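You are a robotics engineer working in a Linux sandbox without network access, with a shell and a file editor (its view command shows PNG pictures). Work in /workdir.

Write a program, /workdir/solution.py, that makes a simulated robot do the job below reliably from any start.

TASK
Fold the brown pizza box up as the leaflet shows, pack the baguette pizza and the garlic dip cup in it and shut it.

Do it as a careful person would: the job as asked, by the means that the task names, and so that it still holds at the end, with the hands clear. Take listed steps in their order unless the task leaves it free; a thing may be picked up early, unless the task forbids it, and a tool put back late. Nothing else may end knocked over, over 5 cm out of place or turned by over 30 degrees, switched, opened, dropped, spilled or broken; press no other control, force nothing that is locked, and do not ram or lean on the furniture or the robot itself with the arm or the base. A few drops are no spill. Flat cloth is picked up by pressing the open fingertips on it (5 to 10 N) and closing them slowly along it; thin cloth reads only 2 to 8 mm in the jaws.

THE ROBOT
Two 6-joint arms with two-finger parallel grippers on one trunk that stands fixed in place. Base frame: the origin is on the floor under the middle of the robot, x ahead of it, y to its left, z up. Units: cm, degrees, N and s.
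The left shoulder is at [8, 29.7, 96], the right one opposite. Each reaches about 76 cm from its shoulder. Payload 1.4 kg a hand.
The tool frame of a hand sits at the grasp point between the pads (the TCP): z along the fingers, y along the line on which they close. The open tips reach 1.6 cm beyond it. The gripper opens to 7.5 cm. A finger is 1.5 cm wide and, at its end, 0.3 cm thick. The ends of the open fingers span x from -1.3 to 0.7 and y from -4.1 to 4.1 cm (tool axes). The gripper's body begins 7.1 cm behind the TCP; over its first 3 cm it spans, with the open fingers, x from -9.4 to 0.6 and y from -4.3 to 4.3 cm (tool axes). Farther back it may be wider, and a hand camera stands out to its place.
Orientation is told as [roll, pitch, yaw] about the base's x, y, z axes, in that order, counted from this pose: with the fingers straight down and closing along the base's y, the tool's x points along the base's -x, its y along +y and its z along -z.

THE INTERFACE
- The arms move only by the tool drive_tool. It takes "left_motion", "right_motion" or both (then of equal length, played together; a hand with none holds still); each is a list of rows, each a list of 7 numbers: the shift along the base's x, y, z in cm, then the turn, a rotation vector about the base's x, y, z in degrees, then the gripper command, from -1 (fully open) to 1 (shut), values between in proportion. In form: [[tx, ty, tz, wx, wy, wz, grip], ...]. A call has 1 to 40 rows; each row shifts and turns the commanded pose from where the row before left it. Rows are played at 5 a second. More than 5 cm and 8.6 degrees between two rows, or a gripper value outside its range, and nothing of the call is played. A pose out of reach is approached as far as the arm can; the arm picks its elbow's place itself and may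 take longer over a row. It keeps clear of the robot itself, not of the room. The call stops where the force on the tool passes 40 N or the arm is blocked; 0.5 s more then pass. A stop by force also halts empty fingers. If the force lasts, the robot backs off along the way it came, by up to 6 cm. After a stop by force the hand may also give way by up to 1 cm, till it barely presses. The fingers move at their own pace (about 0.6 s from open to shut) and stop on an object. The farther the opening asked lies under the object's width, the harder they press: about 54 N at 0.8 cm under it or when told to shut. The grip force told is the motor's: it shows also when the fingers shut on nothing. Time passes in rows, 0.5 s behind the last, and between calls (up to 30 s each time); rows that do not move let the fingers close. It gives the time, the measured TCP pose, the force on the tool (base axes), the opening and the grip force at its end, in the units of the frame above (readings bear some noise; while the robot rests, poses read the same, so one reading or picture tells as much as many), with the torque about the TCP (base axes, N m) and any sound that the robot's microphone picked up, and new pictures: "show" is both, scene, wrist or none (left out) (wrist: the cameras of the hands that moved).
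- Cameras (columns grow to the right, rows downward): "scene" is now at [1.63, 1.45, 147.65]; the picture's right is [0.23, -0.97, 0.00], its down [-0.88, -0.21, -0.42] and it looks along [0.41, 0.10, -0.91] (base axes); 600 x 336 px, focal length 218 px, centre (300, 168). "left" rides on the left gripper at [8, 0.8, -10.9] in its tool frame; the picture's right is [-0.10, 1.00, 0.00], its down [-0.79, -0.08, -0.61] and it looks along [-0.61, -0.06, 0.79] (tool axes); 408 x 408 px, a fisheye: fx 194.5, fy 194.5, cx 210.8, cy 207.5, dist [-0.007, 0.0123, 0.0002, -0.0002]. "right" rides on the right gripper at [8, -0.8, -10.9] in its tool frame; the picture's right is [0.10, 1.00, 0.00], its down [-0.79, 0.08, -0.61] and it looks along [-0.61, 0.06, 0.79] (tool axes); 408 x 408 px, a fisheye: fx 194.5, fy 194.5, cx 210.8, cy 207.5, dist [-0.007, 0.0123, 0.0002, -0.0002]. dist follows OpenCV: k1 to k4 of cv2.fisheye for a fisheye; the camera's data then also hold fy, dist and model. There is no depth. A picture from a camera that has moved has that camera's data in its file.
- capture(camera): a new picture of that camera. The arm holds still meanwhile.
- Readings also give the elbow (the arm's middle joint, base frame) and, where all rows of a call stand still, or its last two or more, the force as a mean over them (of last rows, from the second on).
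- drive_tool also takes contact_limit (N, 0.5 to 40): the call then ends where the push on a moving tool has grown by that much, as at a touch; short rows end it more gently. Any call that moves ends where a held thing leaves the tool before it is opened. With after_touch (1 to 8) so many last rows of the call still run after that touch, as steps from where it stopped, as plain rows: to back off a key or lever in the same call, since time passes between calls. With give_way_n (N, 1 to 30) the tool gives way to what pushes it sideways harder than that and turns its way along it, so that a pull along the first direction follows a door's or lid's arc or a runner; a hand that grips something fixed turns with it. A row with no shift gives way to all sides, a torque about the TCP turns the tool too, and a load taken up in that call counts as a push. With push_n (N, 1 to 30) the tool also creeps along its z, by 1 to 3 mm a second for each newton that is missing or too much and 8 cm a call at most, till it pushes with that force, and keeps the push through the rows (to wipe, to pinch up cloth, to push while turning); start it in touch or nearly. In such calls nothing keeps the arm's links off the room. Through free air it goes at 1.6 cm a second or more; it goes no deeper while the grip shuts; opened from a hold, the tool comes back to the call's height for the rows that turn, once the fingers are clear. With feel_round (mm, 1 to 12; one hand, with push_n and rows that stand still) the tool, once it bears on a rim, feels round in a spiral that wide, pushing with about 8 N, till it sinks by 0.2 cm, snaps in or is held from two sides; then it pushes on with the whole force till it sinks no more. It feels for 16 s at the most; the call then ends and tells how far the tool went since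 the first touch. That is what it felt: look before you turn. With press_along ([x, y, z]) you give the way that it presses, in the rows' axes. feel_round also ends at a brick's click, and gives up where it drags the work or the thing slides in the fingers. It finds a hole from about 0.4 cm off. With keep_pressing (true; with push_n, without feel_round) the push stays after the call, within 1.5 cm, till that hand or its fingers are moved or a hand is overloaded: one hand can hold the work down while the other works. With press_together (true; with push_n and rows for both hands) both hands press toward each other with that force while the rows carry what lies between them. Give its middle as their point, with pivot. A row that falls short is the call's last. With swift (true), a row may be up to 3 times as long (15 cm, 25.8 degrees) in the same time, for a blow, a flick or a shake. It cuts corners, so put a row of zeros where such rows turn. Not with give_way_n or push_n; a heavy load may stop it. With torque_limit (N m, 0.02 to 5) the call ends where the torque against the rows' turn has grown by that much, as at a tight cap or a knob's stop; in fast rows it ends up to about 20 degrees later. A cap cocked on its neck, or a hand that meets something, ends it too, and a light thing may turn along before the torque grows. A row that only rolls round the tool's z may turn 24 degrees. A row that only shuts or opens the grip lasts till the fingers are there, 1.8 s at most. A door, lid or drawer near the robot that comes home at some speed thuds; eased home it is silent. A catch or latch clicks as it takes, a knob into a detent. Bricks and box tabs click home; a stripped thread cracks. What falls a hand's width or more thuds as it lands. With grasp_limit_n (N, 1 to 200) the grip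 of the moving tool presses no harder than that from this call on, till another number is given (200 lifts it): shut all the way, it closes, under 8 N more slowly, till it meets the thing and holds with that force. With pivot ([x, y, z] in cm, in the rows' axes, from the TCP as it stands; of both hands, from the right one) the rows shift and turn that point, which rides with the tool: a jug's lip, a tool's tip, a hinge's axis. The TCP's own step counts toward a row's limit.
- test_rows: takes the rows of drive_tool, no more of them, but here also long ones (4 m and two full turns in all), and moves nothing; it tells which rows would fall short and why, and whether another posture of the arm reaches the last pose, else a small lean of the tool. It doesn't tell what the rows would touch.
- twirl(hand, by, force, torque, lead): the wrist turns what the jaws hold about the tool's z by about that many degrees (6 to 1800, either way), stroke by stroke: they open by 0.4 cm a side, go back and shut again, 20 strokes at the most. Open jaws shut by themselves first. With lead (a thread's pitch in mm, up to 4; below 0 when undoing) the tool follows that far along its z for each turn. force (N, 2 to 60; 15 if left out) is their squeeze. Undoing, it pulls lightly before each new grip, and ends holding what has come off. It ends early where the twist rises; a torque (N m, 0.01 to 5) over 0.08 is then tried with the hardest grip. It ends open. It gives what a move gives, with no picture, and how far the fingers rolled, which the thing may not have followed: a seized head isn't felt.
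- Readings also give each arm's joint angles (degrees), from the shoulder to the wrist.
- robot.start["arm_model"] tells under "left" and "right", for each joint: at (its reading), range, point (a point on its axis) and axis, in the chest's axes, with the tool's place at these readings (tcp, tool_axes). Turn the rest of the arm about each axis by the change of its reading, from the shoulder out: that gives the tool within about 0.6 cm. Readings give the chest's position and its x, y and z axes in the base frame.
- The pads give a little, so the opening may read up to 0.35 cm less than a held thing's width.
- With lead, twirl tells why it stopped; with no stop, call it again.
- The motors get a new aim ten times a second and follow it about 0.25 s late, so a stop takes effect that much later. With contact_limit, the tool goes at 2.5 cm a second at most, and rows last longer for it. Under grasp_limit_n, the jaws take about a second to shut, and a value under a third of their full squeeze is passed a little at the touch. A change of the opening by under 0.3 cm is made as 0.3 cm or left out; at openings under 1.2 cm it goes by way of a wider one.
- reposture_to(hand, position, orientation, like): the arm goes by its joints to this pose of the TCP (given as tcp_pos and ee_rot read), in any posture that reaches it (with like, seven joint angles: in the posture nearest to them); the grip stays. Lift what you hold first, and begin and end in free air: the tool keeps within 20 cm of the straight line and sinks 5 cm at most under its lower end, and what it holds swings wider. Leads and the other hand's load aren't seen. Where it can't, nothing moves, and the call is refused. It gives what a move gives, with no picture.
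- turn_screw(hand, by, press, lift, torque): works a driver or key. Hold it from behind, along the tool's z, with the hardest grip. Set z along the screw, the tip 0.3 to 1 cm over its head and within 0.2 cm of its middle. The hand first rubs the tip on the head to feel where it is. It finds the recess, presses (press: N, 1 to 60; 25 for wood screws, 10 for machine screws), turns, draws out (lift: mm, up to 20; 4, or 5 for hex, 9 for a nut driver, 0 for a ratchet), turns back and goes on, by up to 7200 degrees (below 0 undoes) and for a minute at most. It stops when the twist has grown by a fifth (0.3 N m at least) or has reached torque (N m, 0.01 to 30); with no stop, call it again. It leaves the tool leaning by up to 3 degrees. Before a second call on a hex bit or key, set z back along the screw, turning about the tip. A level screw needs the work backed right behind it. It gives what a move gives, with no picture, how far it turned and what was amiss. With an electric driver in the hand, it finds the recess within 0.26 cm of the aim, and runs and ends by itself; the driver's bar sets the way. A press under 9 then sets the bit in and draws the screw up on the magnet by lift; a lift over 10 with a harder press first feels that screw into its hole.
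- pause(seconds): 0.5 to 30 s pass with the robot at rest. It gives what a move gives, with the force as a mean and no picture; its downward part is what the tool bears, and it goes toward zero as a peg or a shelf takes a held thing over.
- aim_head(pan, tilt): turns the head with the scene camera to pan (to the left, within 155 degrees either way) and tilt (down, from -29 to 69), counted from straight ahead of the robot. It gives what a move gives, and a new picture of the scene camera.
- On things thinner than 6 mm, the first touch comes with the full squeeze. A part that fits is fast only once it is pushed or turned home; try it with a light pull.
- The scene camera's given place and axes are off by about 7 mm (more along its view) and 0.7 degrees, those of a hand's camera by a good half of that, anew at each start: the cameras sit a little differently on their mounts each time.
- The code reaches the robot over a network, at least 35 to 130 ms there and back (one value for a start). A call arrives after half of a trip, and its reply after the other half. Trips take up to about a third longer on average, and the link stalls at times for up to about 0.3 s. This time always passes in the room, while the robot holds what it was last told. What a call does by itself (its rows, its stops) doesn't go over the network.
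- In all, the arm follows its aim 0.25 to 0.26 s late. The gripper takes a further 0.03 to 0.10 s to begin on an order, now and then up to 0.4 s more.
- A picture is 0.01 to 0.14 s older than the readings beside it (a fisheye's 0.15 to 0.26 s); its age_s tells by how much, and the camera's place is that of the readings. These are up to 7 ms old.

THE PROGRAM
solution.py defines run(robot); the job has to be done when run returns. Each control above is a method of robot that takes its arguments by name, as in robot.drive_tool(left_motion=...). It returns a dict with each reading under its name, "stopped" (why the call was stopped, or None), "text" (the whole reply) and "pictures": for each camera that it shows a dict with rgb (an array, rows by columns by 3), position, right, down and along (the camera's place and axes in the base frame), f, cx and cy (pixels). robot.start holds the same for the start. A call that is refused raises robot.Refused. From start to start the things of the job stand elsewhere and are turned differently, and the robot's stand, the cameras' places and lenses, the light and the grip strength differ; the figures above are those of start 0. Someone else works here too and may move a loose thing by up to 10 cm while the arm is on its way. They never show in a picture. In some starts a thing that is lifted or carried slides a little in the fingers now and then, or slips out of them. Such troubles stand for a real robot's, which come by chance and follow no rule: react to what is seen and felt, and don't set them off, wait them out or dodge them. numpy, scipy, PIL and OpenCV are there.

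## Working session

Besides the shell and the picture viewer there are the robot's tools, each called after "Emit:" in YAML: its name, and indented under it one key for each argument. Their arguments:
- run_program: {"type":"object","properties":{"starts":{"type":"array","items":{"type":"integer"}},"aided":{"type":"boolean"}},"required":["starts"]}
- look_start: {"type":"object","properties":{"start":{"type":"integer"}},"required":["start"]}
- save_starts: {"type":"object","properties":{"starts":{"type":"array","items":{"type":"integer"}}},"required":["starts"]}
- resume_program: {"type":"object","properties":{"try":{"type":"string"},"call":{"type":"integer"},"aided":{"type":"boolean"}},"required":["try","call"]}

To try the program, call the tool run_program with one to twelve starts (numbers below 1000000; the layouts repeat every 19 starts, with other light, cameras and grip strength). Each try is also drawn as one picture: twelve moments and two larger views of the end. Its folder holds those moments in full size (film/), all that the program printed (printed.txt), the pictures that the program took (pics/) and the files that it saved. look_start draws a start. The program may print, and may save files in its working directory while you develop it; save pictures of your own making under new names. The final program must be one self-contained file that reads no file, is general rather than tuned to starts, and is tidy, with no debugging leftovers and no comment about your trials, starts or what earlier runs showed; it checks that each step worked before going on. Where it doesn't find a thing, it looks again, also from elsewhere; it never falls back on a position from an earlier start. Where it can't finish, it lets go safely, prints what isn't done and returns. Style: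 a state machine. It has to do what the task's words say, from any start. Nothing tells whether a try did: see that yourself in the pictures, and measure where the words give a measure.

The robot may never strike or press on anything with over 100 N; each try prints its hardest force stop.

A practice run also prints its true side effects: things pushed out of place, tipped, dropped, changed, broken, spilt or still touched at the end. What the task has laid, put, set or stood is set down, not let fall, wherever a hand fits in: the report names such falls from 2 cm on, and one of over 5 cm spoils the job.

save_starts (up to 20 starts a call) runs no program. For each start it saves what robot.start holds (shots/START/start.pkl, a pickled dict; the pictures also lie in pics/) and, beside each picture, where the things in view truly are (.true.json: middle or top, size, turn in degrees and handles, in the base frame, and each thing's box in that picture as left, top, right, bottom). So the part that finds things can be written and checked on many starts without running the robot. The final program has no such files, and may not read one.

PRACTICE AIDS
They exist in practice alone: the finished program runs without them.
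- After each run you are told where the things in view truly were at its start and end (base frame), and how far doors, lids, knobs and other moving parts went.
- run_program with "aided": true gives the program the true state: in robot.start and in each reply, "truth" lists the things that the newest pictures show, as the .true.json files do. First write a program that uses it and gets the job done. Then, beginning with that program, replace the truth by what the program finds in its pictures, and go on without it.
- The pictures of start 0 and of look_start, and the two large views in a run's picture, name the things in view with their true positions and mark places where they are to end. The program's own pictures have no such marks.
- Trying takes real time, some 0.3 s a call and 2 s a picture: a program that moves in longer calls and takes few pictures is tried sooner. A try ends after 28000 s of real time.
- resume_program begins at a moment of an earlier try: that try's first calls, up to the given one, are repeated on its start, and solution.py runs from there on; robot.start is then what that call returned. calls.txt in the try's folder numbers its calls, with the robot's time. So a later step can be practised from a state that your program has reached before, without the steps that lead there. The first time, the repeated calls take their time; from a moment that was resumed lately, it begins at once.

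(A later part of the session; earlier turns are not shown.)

```bash
cd /workdir && ls view | head -80 && cat devkit.py
```

```text
a.png
all1.png
all2.png
b.png
sheet.png
sheet_a.png
sheet_b.png

# ---- dev only
import pickle, os, builtins, time
def print(*a): builtins.print(*a,file=open('log.txt','a'))
f2=lambda a,n=2: ' '.join(f'{x:.{n}f}' for x in np.ravel(a))
SHORT={'left side':'side-','right side':'side+','left front ear':'fear-','right front ear':'fear+','left back ear':'bear-','right back ear':'bear+','front wall':'front','wall top':'top','inner wall':'inner','back wall':'back','lid':'lid','left lid wing':'wing-','right lid wing':'wing+','lid flap':'flap'}
class Spy:
    """wraps the robot: counts calls, keeps truth, prints oddities"""
    def __init__(s,robot,n=0):
        s.r=robot; s.n=n; s.Refused=robot.Refused; s.start=robot.start; s.ang={}; s.T={}; s.t=0; s.take(robot.start)
    def take(s,r):
        t=r.get('truth') or []; s.t=r.get('t',s.t)
        if isinstance(t,dict): t=t['things']
        for a in t:
            n=a['name'].replace('brown pizza box ',''); s.T[n]=a
            if n in SHORT: s.ang[SHORT[n]]=a['now']
    def box(s):
        b=s.T.get('brown pizza box')
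        return frame(turn(Z,b['yaw']),[*b['centre'][:2],74]) if b else np.eye(4)
    def __getattr__(s,k):
        f=getattr(s.r,k)
        def g(**a):
            B=s.box(); r=f(**a); s.n+=1; s.take(r); d=step_between(B,s.box())
            if np.hypot(*d[:2])>.4 or abs(d[5])>2: print(f'  #{s.n} box moved',f2(d[[0,1,5]],1))
            for l in r.get('text','').split('\n'):
                if k!='capture' and l and not l.startswith(('t:','left_','right_','chest','head','left joints','right joints','stops so','picture')): print(f'  #{s.n} !',l[:110])
            return r
        return g
SPY=None
_observe=Sight.observe
def observe(self,shot,*a,**k):
    before=self.state.copy(),self.doubt.copy(),dict(self.postures); t=time.time()
    ok=_observe(self,shot,*a,**k); s=SPY
    if s is None: return ok
    v=shot.view
    if KEEP: pickle.dump(dict(pic=v.lens,camera=v.camera,rest=shot[1:],before=before,after=self.state.copy(),mounts=self.mounts,ang=dict(s.ang),T=dict(s.T),food=dict(self.scene.food)),open(f'shot_{s.n:04d}.pkl','wb'))
    d=step_between(s.box(),self.scene.box)
    off=' '.join(f'{n}={self.scene.angles[n]:.0f}/{s.ang[n]:.0f}~{self.spread(n):.0f}' for n in s.ang if abs(self.scene.angles[n]-s.ang[n])>3)
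    if VERBOSE or not ok or off!=getattr(self,'off',''): print(f'  #{s.n} see {v.camera[0]} {"ok" if ok else "NO"}',f2(d[[0,1,2,5]],1) if s.T else '',off)
    self.off=off
    return ok
Sight.observe=observe; KEEP=True; VERBOSE=True
def state(keys=None):
    s=SPY; old=vars(s).get('old',{}); s.old=dict(s.ang)
    keys=keys.split() if keys else [k for k,v in s.ang.items() if abs(v-old.get(k,0))>1.5]
    return f"#{s.n} "+' '.join(f'{k}={s.ang[k]:.0f}' for k in keys)
def wrap(cls,name,before=None,after=None):
    f=getattr(cls,name)
    def g(self,*a,**k):
        if before: before(self,*a,**k)
        r=f(self,*a,**k)
        if after: after(self,r,*a,**k)
        return r
    setattr(cls,name,g)
def xyy(T): return f2([T[0,3],T[1,3],atan(T[1,0],T[0,0])],1)
wrap(Worker,'slide',lambda s,st: print('SLIDE',xyy(s.scene.box),'->',xyy(st)),lambda s,r,st: print('  slid',xyy(s.scene.box)))
wrap(Worker,'plan_slide',None,lambda s,r,st: print('  slide from',xyy(s.scene.box),r and (r.hand,f2(r.move.grip[:2,3],0),f2(r.move.grip[:3,1],1),f2(r.move.grip[:3,2],1))))
def foodtruth(n):
    t=SPY.T.get({'cup':'garlic dip cup','baguette':'baguette pizza'}[n]); return f2([*t['centre'],t['yaw'],t['tilt']],1) if t else ''
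wrap(Worker,'pick',lambda s,h,n,c: print('CARRY',h,n,xyy(c.start),'->',xyy(c.end),'true',foodtruth(n)))
wrap(Worker,'see_food',None,lambda s,r,h,n,**k: print(f'  #{SPY.n} food',n,k or '',r is not None and xyy(r),'true',foodtruth(n)))
wrap(Worker,'check_held',lambda s,h,n: print(f'  #{SPY.n} held',h,s.body.width(h),s.body.squeeze(h),f2(s.body.pose(h)[:3,2],1),'true',foodtruth(n)))
wrap(Stroke,'anchor',None,lambda s,r,p,w: print(f'STROKE #{SPY.n} t{SPY.t:.0f} from {s.bend:.0f} end {s.end:.0f}',f2(s.choices,1),f'inset {s.inset:.2f} z {s.tip[2]-s.crease[2]:.2f} skew {s.skew:.1f}'))
wrap(Stroke,'feel',None,lambda s,r,p,w: print(f'  felt {s.inset:.2f}'))
wrap(Stroke,'gain',lambda s: vars(s).get('told') or (print('  ->',state()),setattr(s,'told',1)))
def save(tag,job):
    body=job.body; r,rd=body.robot,body.reading; body.robot=body.reading=None
    class P(pickle.Pickler):
        def reducer_override(self,o):
            if isinstance(o,type) and o.__name__ in globals() and globals()[o.__name__] is o: return eval,('__import__("builtins").CLASSES["%s"]'%o.__name__,)
            return NotImplemented
    P(open(f'state_{SPY.n}.pkl','wb')).dump((SPY.n,SPY.ang,SPY.T,tag,job)); body.robot,body.reading=r,rd
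    print(f'=== {tag} at #{SPY.n} t={SPY.t:.0f}',state())
def begin(robot,run=None):
    global SPY,JOB
    SPY=Spy(robot); builtins.CLASSES=globals()
    if robot.start['t']==0: JOB=Job(SPY); return JOB,'survey'
    def miss(r):
        j=pickle.load(open(f'/workdir/runs/{r[0]}/state_{r[1]}.pkl','rb'))[4]
        return sum(np.linalg.norm(j.body.aim[h][:3,3]-robot.start[h+'_tcp_pos']) for h in HANDS)+abs(float([l.split()[1] for l in open(f'/workdir/runs/{r[0]}/calls.txt') if l.split()[0]==str(r[1])][0])-robot.start['t'])/5
    if isinstance(run,list): run=min(run,key=miss)
    SPY.n,SPY.ang,SPY.T,tag,JOB=pickle.load(open(f'/workdir/runs/{run[0]}/state_{run[1]}.pkl','rb')); SPY.take(SPY.start)
    vars(JOB).setdefault("misses",Counter()); JOB.body.robot,JOB.body.reading=SPY,SPY.start; vars(JOB.scene).setdefault('packed',set(getattr(JOB,'packed',())))
    return JOB,tag
class Until(Exception): pass
def go(robot,until,run=None):
    job,st=begin(robot,run)
    def after(s,r):
        save(r,s)
        if r==until!='done': raise Until
    for n in STEPS+('recover',): wrap(Job,n,None,after)
    try: job.work(st); print('END',f't={SPY.t:.0f}',state(' '.join(SPY.ang)))
    except Until: pass
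    except Exception as e: oops(e); return None
    return job
def away(): SPY.aim_head(pan=150,tilt=-25)
def oops(e):
    import traceback
    print('CRASH',repr(e),' < '.join(f'{f.name}: {f.line[:70]}' for f in traceback.extract_tb(e.__traceback__)[::-1][:3]))
wrap(Folder,'sweep_ear',None,lambda s,r,e,*a: print('EAR',e,state()))
import re
ROLLING=[0]
wrap(Folder,'roll_over',lambda s: ROLLING.__setitem__(0,1))
wrap(Folder,'press_tabs',None,lambda s,r: ROLLING.__setitem__(0,0))
def _tell(b,r,h,*a,**k):
    if ROLLING[0] and JOB.holding and JOB.step=='roll_front':
        T=inverse(SPY.box())@b.pose(h)
        print('   R',h[0],re.sub('[a-z+-]+=','',state('front top inner')),'|',re.sub(r'#\S+|[a-z+-]+=','',state('side+ side- fear+ fear-')),'tip',f2(place(T,[0,0,TIP]),1),'lean',f2(atan(T[1,2],-T[2,2]),0),'w',b.width(h),b.squeeze(h),'F',f2(b.force(h),0),'c',b.clicks)
wrap(Body,'_play',None,_tell)
wrap(Folder,'plan_ridge',None,lambda s,r,av,l,*a: l<0 and print('  RIDGE',a,r and r.move.spot[0]))
_hold=Worker.hold
def hold(self,o):
    try: return _hold(self,o)
    except Setback as e: print('  hold:',e); raise
Worker.hold=hold
def _shut_tell(b,r,h,*a,**k):
    if SHUTTING[0] and (JOB.holding or SHUTTING[0]>1):
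        SHUTTING[0]=2; B=SPY.box(); T=inverse(B)@b.pose('left'); H=inverse(B)@b.pose('right'); w=b.width('left')
        tips=sorted([place(T,[0,s*w/2,TIP]) for s in (-1,1)],key=lambda p:p[1])
        print('   S',h[0],re.sub('[a-z+-]+=','',state('back lid flap')),'box',xyy(B),'front',f2(tips[0],1),'rear',f2(tips[1][1:],1),'sq',b.squeeze('left'),'F',f2(b.force('left'),0),'| hold',f2(place(H,[0,0,TIP]),1),'F',f2(b.force('right'),0))
SHUTTING=[0]
wrap(Folder,'shut_lid',lambda s: SHUTTING.__setitem__(0,1),lambda s,r: SHUTTING.__setitem__(0,0))
wrap(Body,'_play',None,_shut_tell)
_reconsider=Sight.reconsider
def reconsider(self,shot,g):
    global SPY
    s,SPY=SPY,None; before=self.state.copy(),self.doubt.copy(),dict(self.postures)
    ok=_reconsider(self,shot,g); SPY=s; v=shot.view
    pickle.dump(dict(pic=v.lens,camera=v.camera,rest=shot[1:],before=before,after=self.state.copy(),mounts=self.mounts,ang=dict(s.ang),T=dict(s.T),food=dict(self.scene.food)),open(f'shot_{s.n:04d}.pkl','wb'))
    print(f'  #{s.n} find',ok,f2(step_between(s.box(),self.scene.box)[[0,1,2,5]],1),' '.join(f'{n}={self.scene.angles[n]:.0f}/{s.ang[n]:.0f}' for n in s.ang if abs(self.scene.angles[n]-s.ang[n])>4 and n not in self.locked))
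    return ok
Sight.reconsider=reconsider
EARING=[None]
wrap(Folder,'sweep_ear',lambda s,e,*a: EARING.__setitem__(0,e),lambda s,r,*a: EARING.__setitem__(0,None))
def _ear_tell(b,r,h,*a,**k):
    e=EARING[0]
    if e and TELL_EARS and JOB.holding and h not in JOB.holding:
        T=inverse(SPY.box())@b.pose(h)
        print('   E',h[0],state(e+' side'+e[-1]),'est',f2([JOB.scene.angles[e],JOB.scene.angles['side'+e[-1]]],0),'tip',f2(place(T,[0,0,TIP]),1),'z',f2(T[:3,2],2),'x',f2(T[:3,0],1),'F',f2(b.force(h),0))
wrap(Body,'_play',None,_ear_tell); TELL_EARS=False
wrap(Worker,'reseat',None,lambda s,r,h: print('  reseat',f2(s.holding[h].spot,1),'bears',f2(s.holding[h].bearing(s.body.pose(h)),1)))
Body.force=lambda s,h: np.array(s.reading[h+'_force'])
```

```bash
cd /workdir && cat src/a_head.py src/b_arm.py src/c_box.py
```

```text
"""Folds the pizza box, packs the baguette and the dip cup, and shuts the lid.

Lengths are in cm, angles in degrees, forces in N. A pose is a 4x4 matrix.
The box's frame: u across the box, v from the front wall to the lid, z up from the table.
"""
from collections import Counter, namedtuple
from contextlib import suppress
from functools import cache, cached_property

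import cv2
import numpy as np
from scipy.ndimage import map_coordinates
from scipy.spatial.distance import cdist
from scipy.spatial.transform import Rotation

HANDS = ('left', 'right')
X, Y, Z = np.eye(3)


def turn(axis, degrees):
    axis = np.asarray(axis, float)
    x, y, z = axis / np.linalg.norm(axis)
    K = np.array([[0, -z, y], [z, 0, -x], [-y, x, 0]])
    return np.eye(3) + sin(degrees) * K + (1 - cos(degrees)) * K @ K


def sin(degrees):
    return np.sin(np.radians(degrees))


def cos(degrees):
    return np.cos(np.radians(degrees))


def atan(y, x):
    return np.degrees(np.arctan2(y, x))


def unit(v):
    return v / (np.linalg.norm(v, axis=-1, keepdims=True) + 1e-12)


def cross(a, b):
    return np.array([a[1] * b[2] - a[2] * b[1], a[2] * b[0] - a[0] * b[2], a[0] * b[1] - a[1] * b[0]])


def frame(R, p):
    T = np.eye(4)
    T[:3, :3], T[:3, 3] = R, p
    return T


def inverse(T):
    return frame(T[:3, :3].T, -T[:3, :3].T @ T[:3, 3])


def place(T, points):
    return np.asarray(points, float) @ T[:3, :3].T + T[:3, 3]


def nudge(x):
    """The small move of a rotation vector x[:3] and a shift x[3:]."""
    return frame(Rotation.from_rotvec(x[:3], degrees=True).as_matrix(), x[3:6])


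def step_between(A, B):
    """Shift and rotation vector, in the outer axes, that lead from pose A to pose B."""
    return np.r_[B[:3, 3] - A[:3, 3], Rotation.from_matrix(B[:3, :3] @ A[:3, :3].T).as_rotvec(degrees=True)]


def apart(A, B):
    """Distance and angle between two poses."""
    step = step_between(A, B)
    return np.linalg.norm(step[:3]), np.linalg.norm(step[3:])

# ---------------------------------------------------------------- the arms

SHOULDER = {'left': np.array([6., 30., 96.]), 'right': np.array([6., -30., 96.])}
UPPER, FORE, FORE_BEND, WRIST, HAND_LEN, HAND_OFF = 26.4, 25.22, 13.76, 7.4, 16.62, 4.41
JOINT_STIFFNESS = np.radians([80., 80, 80, 10, 10, 10])  # N m per degree
TIP, OPEN = 1.6, 7.5
FINGERS_DOWN = np.diag([-1., 1, -1])
CAMERA_AT = np.array([8., 0, -10.9])
SHUT_FINGERS = np.array([(x, s * (.3 + .28 * up), -up) for up in np.arange(0, 4.5, .25)
                         for x in np.linspace(.6, -.6 - .9 * up, 4) for s in (-1, 1)])  # their hull, from the tip
Links = namedtuple('Links', 'tool axes points')


def other(hand):
    return HANDS[hand == 'left']


def joints_of(hand, T):
    """The six joint angles for a tool pose; out of reach, the arm is stretched."""
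    R = T[:3, :3]
    W = T[:3, 3] - R @ [HAND_OFF, 0, HAND_LEN] - SHOULDER[hand]
    q1 = atan(W[1], W[0])
    out, side = np.array([cos(q1), sin(q1), 0]), np.array([-sin(q1), cos(q1), 0])
    across = R[:, 2] @ side
    d = unit(R[:, 2] - across * side)
    k = cross(d, side)
    J = W - WRIST * d - 2 * out
    span = np.hypot(J @ out, J[2])
    bend = np.degrees(np.arccos(np.clip((span ** 2 - UPPER ** 2 - FORE ** 2) / (2 * UPPER * FORE), -1, 1)))
    q2 = atan(J @ out, J[2]) - atan(FORE * sin(bend), UPPER + FORE * cos(bend))
    q3 = bend + FORE_BEND
    q4 = 180 - atan(d @ out, -d[2]) - q2 - q3
    q5 = np.degrees(np.arcsin(np.clip(across, -1, 1)))
    q6 = atan(R[:, 1] @ k, -R[:, 0] @ k)
    return np.array([q1, q2, q3, q4, q5, q6])


def leeway(q):
    """The least margin to a joint's limit or to the stretched elbow."""
    return min(q[2] - FORE_BEND - 8, 175 - q[2], 88 - abs(q[3]), 88 - abs(q[4]), 118 - abs(q[5]))


def links_of(hand, q):
    """The tool pose and the joints' axes at these joint angles."""
    out, side = np.array([cos(q[0]), sin(q[0]), 0]), np.array([-sin(q[0]), cos(q[0]), 0])
    fore, pitch = q[1] + q[2] - FORE_BEND, 180 - q[1] - q[2] - q[3]
    S = SHOULDER[hand] + 2 * out
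    E = S + UPPER * (sin(q[1]) * out + cos(q[1]) * Z)
    J = E + FORE * (sin(fore) * out + cos(fore) * Z)
    d = sin(pitch) * out - cos(pitch) * Z
    W, k = J + WRIST * d, cross(d, side)
    z = cos(q[4]) * d + sin(q[4]) * side
    x = -cos(q[5]) * k + sin(q[5]) * cross(k, z)
    tool = frame(np.array([x, cross(z, x), z]).T, W + HAND_OFF * x + HAND_LEN * z)
    return Links(tool, np.array([Z, side, side, side, k, z]), np.array([SHOULDER[hand], S, E, J, W, W]))


def torques(links, force, at):
    return (np.cross(at - links.points, force) * links.axes).sum(1) / 100


def weight_torques(links):
    _, S, E, J, W, _ = links.points
    total = np.zeros(6)
    for weight, at, carried_by in ((10, place(links.tool, [-3.5, 0, -12]), 6), (4, W, 4),
                                   (10, (E + 2 * J) / 3, 3), (15, (S + 2 * E) / 3, 2)):
        total[:carried_by] += torques(links, -weight * Z, at)[:carried_by]
    return total


class Arm:
    """Relates where the tool is read to where it truly is.

    The errors are six joint offsets, the mount's tilt (2) and shift (3), the give of the elbow and of the
    wrist under load, the turn (3) and shift (3) of the camera, and six offsets that hold only near one posture.
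    """
    USUAL = np.r_[np.zeros(11), .2, .45, np.zeros(12)]
    SPREAD = np.r_[1, 1.5, 1.5, 3, 2, 2, 1, 1, 1, .7, .5, .15, .25, .35, .35, .35, .25, .25, .45, .15, .15, .2, .4, .4, .4]
    CAMERA, PASSING = slice(13, 19), slice(19, 25)

    def __init__(self, hand):
        self.hand = hand
        self.errors = self.USUAL.copy()

    def _mount(self, errors):
        S = SHOULDER[self.hand]
        return frame(np.eye(3), S) @ nudge(np.r_[errors[6:8], 0, errors[8:11]]) @ frame(np.eye(3), -S)

    @staticmethod
    def _give(errors):
        return np.array([0, 0, errors[11], errors[12], errors[12], errors[12]])

    def true_pose(self, read, load=0., errors=None):
        errors = self.errors if errors is None else errors
        q = joints_of(self.hand, read)
        links = links_of(self.hand, q)
        sag = self._give(errors) * (weight_torques(links) + load)
        bent = links_of(self.hand, q + errors[:6] + errors[self.PASSING] + sag).tool
        return self._mount(errors) @ bent @ inverse(links.tool) @ read

    def command(self, T, force=None, at=None):
        """Joint angles to ask for so that the tool is truly at T and exerts `force` at the point `at`."""
        back = inverse(self._mount(self.errors))
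        q = joints_of(self.hand, back @ T)
        links, give = links_of(self.hand, q), self._give(self.errors)
        q = q - self.errors[:6] - self.errors[self.PASSING] - give * weight_torques(links)
        if force is not None:
            q = q + torques(links, force, place(back, at)) * (1 / JOINT_STIFFNESS + give)
        return q


def placed_balls(pose, balls):
    return np.c_[place(pose, balls[:, :3]), balls[:, 3]]


def hand_balls(width):
    """Spheres (x, y, z, radius) in the tool's frame that cover the gripper and its camera."""
    balls = [(x, y, -7.8, 1.3) for x in (-8.2, -5.7, -3.1, -.5) for y in (-3.2, -1.1, 1.1, 3.2)]
    balls += [(-4.4, 0, z, 3.2) for z in (-10.5, -13, -15.5)]
    balls += [(x, 0, -12, .9) for x in (0, 1.5, 3, 4.5, 6)] + [(8.6, 0, -11.8, 2.2)]
    finger = ((-.7, 1.1, -5.8, 1.4), (-3, 1.1, -5.8, 1.4), (-5.3, 1.1, -5.8, 1.4), (-7.8, 1.1, -6.2, 1.5),
              (-.4, .8, -3.4, 1), (-2.2, .8, -3.4, 1), (-4, .7, -3.6, .9), (-.2, .5, -1.6, .7),
              (-1.4, .5, -1.6, .7), (-2.5, .5, -1.9, .6), (0, .3, -.2, .5), (-1.2, .3, -.2, .5), (0, .15, 1.1, .4))
    balls += [(x, s * (width / 2 + y), z, r) for s in (-1, 1) for x, y, z, r in finger]
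    return np.array(balls)


def arm_balls(hand, q, width):
    """Spheres over the hand and wrist, and spheres over the upper arm and forearm."""
    links = links_of(hand, q)
    _, S, E, J, W, _ = links.points
    side, k = links.axes[1], links.axes[4]
    wrist = [[*(J + 1.5 * side), 4], [*(J - 1.5 * side), 4], [*(W + 3.5 * k), 3.8], [*(W + 8 * k), 4.2], [*W, 3.6]]
    knee = E + 6 * (sin(q[1] + q[2] - 90) * cross(side, Z) + cos(q[1] + q[2] - 90) * Z)
    t = np.linspace(0, 1, 6)[:, None]
    return (np.vstack([placed_balls(links.tool, hand_balls(width)), wrist]),
            np.vstack([np.c_[S + t * (E - S), 4.5 + 1.5 * t], np.c_[knee + t * (J - knee), 5.2 - 1.4 * t]]))


def body_gap(hand, q, width):
    """How far the hand is from the zone that the robot keeps free round its platform, mast and upper arm."""
    balls, arm = arm_balls(hand, q, width)
    platform = np.hypot(np.maximum(balls[:, 0] - 16.5, 0), np.maximum(balls[:, 2] - 89, 0))
    mast = np.hypot(balls[:, 0], balls[:, 1]) - 13
    return min((np.minimum(platform, mast) - balls[:, 3]).min(), gap(balls[:-5], arm[:6])) - .9


def gap(A, B):
    return (cdist(A[:, :3], B[:, :3]) - A[:, None, 3] - B[None, :, 3]).min(initial=99.)


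Goal = namedtuple('Goal', 'pose width force at', defaults=[None] * 4)


class Body:
    """Drives the two arms to true poses and keeps the newest readings."""

    def __init__(self, robot):
        self.robot, self.reading = robot, robot.start
        self.arms = {hand: Arm(hand) for hand in HANDS}
        self.aim = {hand: self.read_pose(hand) for hand in HANDS}
        self.opening = {hand: min(self.width(hand), OPEN) for hand in HANDS}
        self.clicks, self.lost_touch = 0, False

    def read_pose(self, hand):
        R = Rotation.from_euler('xyz', self.reading[hand + '_ee_rot'], degrees=True).as_matrix()
        return frame(R @ FINGERS_DOWN, self.reading[hand + '_tcp_pos'])

    def load(self, hand):
        return (joints_of(hand, self.read_pose(hand)) - joints_of(hand, self.aim[hand])) * JOINT_STIFFNESS

    def pose(self, hand):
        return self.arms[hand].true_pose(self.read_pose(hand), self.load(hand))

    def joints(self, hand):
        return joints_of(hand, self.pose(hand))

    def balls(self, hand):
        return np.vstack(arm_balls(hand, self.joints(hand), self.width(hand)))

    def width(self, hand):
        return self.reading[hand + '_gripper_width']

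    def squeeze(self, hand):
        return self.reading[hand + '_grasp_force']

    def _row(self, hand, step):
        return [*map(float, step), float(np.clip(1 - 2 * self.opening[hand] / OPEN, -1, 1))]

    def _rows_to(self, hand, aim, speed, spin):
        step = step_between(self.aim[hand], aim)
        n = int(max(np.linalg.norm(step[:3]) / speed, np.linalg.norm(step[3:]) / spin)) + 1
        self.aim[hand] = aim
        return [self._row(hand, step / n)] * n

    def _play(self, hand, rows, **options):
        """Tells whether all the rows were played."""
        for first in range(0, len(rows), 40):
            self.reading = self.robot.drive_tool(**{hand + '_motion': rows[first:first + 40]}, **options)
            self._listen()
            short = HANDS if self.reading['stopped'] else [hand] * (hand + ' hand out of reach' in self.reading['text'])
            self.aim.update({each: self.read_pose(each) for each in short})
            if short:
                return False
        return True

    def move(self, hand, *goals, speed=2., spin=7., wait=0, **options):
        """Takes the hand through the goals, and tells whether it got to the last."""
        rows, idle, braced = [], other(hand), self.aim[other(hand)]
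        for goal in goals:
            if goal.width is not None:
                self.opening[hand] = goal.width
            aim = self.aim[hand]
            if goal.pose is not None:
                aim = links_of(hand, self.arms[hand].command(goal.pose, goal.force, goal.at)).tool
            rows += self._rows_to(hand, aim, speed, spin)
        if self._play(hand, rows + [self._row(hand, np.zeros(6))] * wait, **options):
            return True
        self.lost_touch = 'left the tool' in self.reading['text']
        if apart(self.aim[idle], braced)[0] > .7:  # a stop slackens the other arm too
            self._play(idle, self._rows_to(idle, braced, 1., 4.))
        return False

    def follow(self, hand, *goals, **options):
        """Like move, but goal by goal, going on where a call only ends because the jaws lose their touch on springy card."""
        for goal in goals:
            for _ in range(4):
                if self.move(hand, goal, **options):
                    break
                if not self.lost_touch:
                    return False
        return True

    def strayed(self, hand):
        """In free air: tells whether the tool rests off its aim, and then counts on from where it is."""
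        shift, spin = apart(self.aim[hand], self.read_pose(hand))
        if shift < .7 and spin < 2.2:
            return False
        self.aim[hand] = self.read_pose(hand)
        return True

    def pause(self, seconds):
        self.reading = self.robot.pause(seconds=seconds)
        self._listen()

    def _listen(self):
        self.clicks += sum(line.count('click') for line in self.reading['text'].split('\n') if line.startswith('heard'))

    def aim_head(self, pan, tilt):
        self.reading = self.robot.aim_head(pan=pan, tilt=tilt)

# ---------------------------------------------------------------- the box and the bench

CARD = .3
NOTHING = np.zeros((0, 4))
Panel = namedtuple('Panel', 'parent crease axis outline')


def _mirrored(points):
    return [(-u, v) for u, v in points[::-1]]


def _whole(half):
    return half + _mirrored(half)


def _cut_pattern():
    """Each panel with its parent, a point on its crease, the axis of its fold and its outline in the flat blank."""
    panels = {
        'base': Panel(None, None, None, _whole([(9.05, -9.55), (9.05, 9.55)])),
        'front': Panel('base', (0, -9.55), (-1, 0), _whole([(9.05, -13.87), (9.05, -9.55)])),
        'top': Panel('front', (0, -13.87), (-1, 0), _whole([(8.7, -14.55), (8.7, -13.87)])),
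        'inner': Panel('top', (0, -14.55), (-1, 0), _whole(
            [(3.3, -18.53), (3.6, -18.83), (6.4, -18.83), (6.7, -18.53), (8.4, -18.53), (8.7, -14.55)])),
        'back': Panel('base', (0, 9.55), (1, 0), _whole([(9.05, 9.55), (9.05, 13.87)])),
        'lid': Panel('back', (0, 13.87), (1, 0), _whole([(8.58, 13.87), (8.58, 32.)])),
        'flap': Panel('lid', (0, 32.), (1, 0), _whole([(7.95, 32.), (6.85, 35.35)]))}
    for s, tag in ((1, '+'), (-1, '-')):
        put = list if s > 0 else _mirrored
        panels['side' + tag] = Panel('base', (9.05 * s, 0), (0, -s), put(
            [(9.05, -9.22), (13.35, -9.22), (13.35, 9.22), (9.05, 9.22)]))
        panels['fear' + tag] = Panel('side' + tag, (0, -9.22), (-1, 0), put(
            [(9.33, -14.67), (12.1, -14.67), (13.08, -12.7), (13.08, -9.22), (9.33, -9.22)]))
        panels['bear' + tag] = Panel('side' + tag, (0, 9.22), (1, 0), put(
            [(9.33, 9.22), (13.08, 9.22), (13.08, 12.2), (12.1, 14.09), (9.33, 14.09)]))
        panels['wing' + tag] = Panel('lid', (8.58 * s, 0), (0, -s), put(
            [(8.58, 14.4), (9.8, 15.05), (10.8, 16.2), (11.93, 18.25), (11.93, 29.85), (8.58, 31.2)]))
    return panels


PANELS = _cut_pattern()
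HINGES = [name for name in PANELS if name != 'base']
EARS = ('fear+', 'fear-', 'bear+', 'bear-')
FRONT = ('front', 'top', 'inner', 'fear+', 'fear-')
LID = ('back', 'lid', 'flap', 'wing+', 'wing-')


def panel_frames(angles):
    """For each panel the move from the flat blank to its folded place, in the box's frame."""
    frames = {'base': np.eye(4)}
    for name in HINGES:
        panel = PANELS[name]
        R, at = turn([*panel.axis, 0], angles[name]), np.array([*panel.crease, CARD / 2])
        frames[name] = frames[panel.parent] @ frame(R, at - R @ at)
    return frames


def _along_rim(outline, pitch, margin):
    """Points along a panel's outline, each with the outward direction."""
    rim = np.array(outline, float)
    for a, b in zip(rim, np.roll(rim, -1, 0)):
        length, along = np.linalg.norm(b - a), unit(b - a)
        outward = np.array([along[1], -along[0]])
        outward *= -1 if cv2.pointPolygonTest(np.float32(rim), tuple((a + b) / 2 + .05 * outward), False) > 0 else 1
        for t in np.arange(margin, length - margin, pitch):
            yield a + t * along, outward


def _scatter(outline, pitch=1.2):
    """Points over a panel's mid-plane and along its rim."""
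    points = [point for point, _ in _along_rim(outline, pitch, 0)]
    (u0, v0), (u1, v1) = np.min(outline, 0), np.max(outline, 0)
    points += [(u, v) for u in np.arange(u0, u1, pitch) for v in np.arange(v0, v1, pitch)
               if cv2.pointPolygonTest(np.float32(outline), (u, v), True) > .4]
    return np.c_[points, np.full(len(points), CARD / 2)]


def _panel_map():
    """The flat blank drawn at 20 cells a cm; each cell holds its panel's number."""
    cells = np.full((1600, 1600), -1, np.int32)
    for k, panel in enumerate(PANELS.values()):
        cv2.fillPoly(cells, [np.int32(np.round(np.array(panel.outline) * 20 + 800))], k)
    return cells


SCATTER = {name: _scatter(panel.outline) for name, panel in PANELS.items()}
PANEL_MAP = _panel_map()


def panel_at(points):
    cells = np.clip(np.round(points[..., :2] * 20 + 800), 0, 1599).astype(int)
    return PANEL_MAP[cells[..., 1], cells[..., 0]]


def ears_of(side):
    return [ear for ear in EARS if PANELS[ear].parent == side]


def over_floor(box, pose):
    return abs((inverse(box) @ pose)[:2, 3]).max() < 9


class Scene:
    """What is known of the bench and the things on it."""

    def __init__(self):
        self.table = 74.
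        self.box = None
        self.angles = dict.fromkeys(HINGES, 0.)
        self.front_edge = self.right_edge = None
        self.clutter = NOTHING
        self.food, self.packed = {}, set()

    def loose(self):
        return [name for name in sorted(self.food) if name not in self.packed]

    def within_edges(self, points):
        """How far these points lie within the table's edges."""
        return (np.atleast_2d(points)[:, :2] - [self.front_edge, self.right_edge]).min()

    def opened(self):
        """How far the back wall and the lid are bent together; shut, it is 180."""
        return self.angles['back'] + self.angles['lid']

    def box_points(self, without=()):
        frames = panel_frames(self.angles)
        return np.vstack([place(frames[name], SCATTER[name]) for name in PANELS if name not in without])

    def box_balls(self, without=()):
        """Spheres over the parts of the box that stand off the table."""
        points = self.box_points(without)
        points = points[points[:, 2] > .7]
        return np.c_[place(self.box, points), np.full(len(points), CARD / 2)]

    def lid_balls(self, *openings):
        """Spheres over the lid as it stands when opened by each of these angles."""
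        points = np.vstack([place(frames[name], SCATTER[name][::2]) for opened in openings for name in LID[1:]
                            for frames in [panel_frames({**self.angles, 'back': min(opened, 90), 'lid': max(opened - 90, 0)})]])
        return np.c_[place(self.box, points), np.full(len(points), .3)]

    def food_balls(self, without=()):
        balls = [placed_balls(pose, FOOD[name].balls) for name, pose in self.food.items() if name not in without]
        return np.vstack([NOTHING, *balls])

    def obstacles(self, without=()):
        return np.vstack([self.box_balls(without), self.food_balls(without), self.clutter])


Food = namedtuple('Food', 'length width height grip squeeze coloured balls')
FOOD = {'baguette': Food(length=15., width=5.2, height=2.6, grip=4.3, squeeze=3., coloured=(1.9, 2.6),
                         balls=np.array([(x, y, 1.3, 1.5) for x in np.linspace(-6, 6, 9) for y in (-1.2, 1.2)])),
        'cup': Food(length=5.4, width=5.4, height=2.9, grip=4.8, squeeze=5., coloured=(2.8, 2.9),
                    balls=np.array([(1.4 * cos(a), 1.4 * sin(a), 1.8, 1.5) for a in range(0, 360, 60)]))}
```

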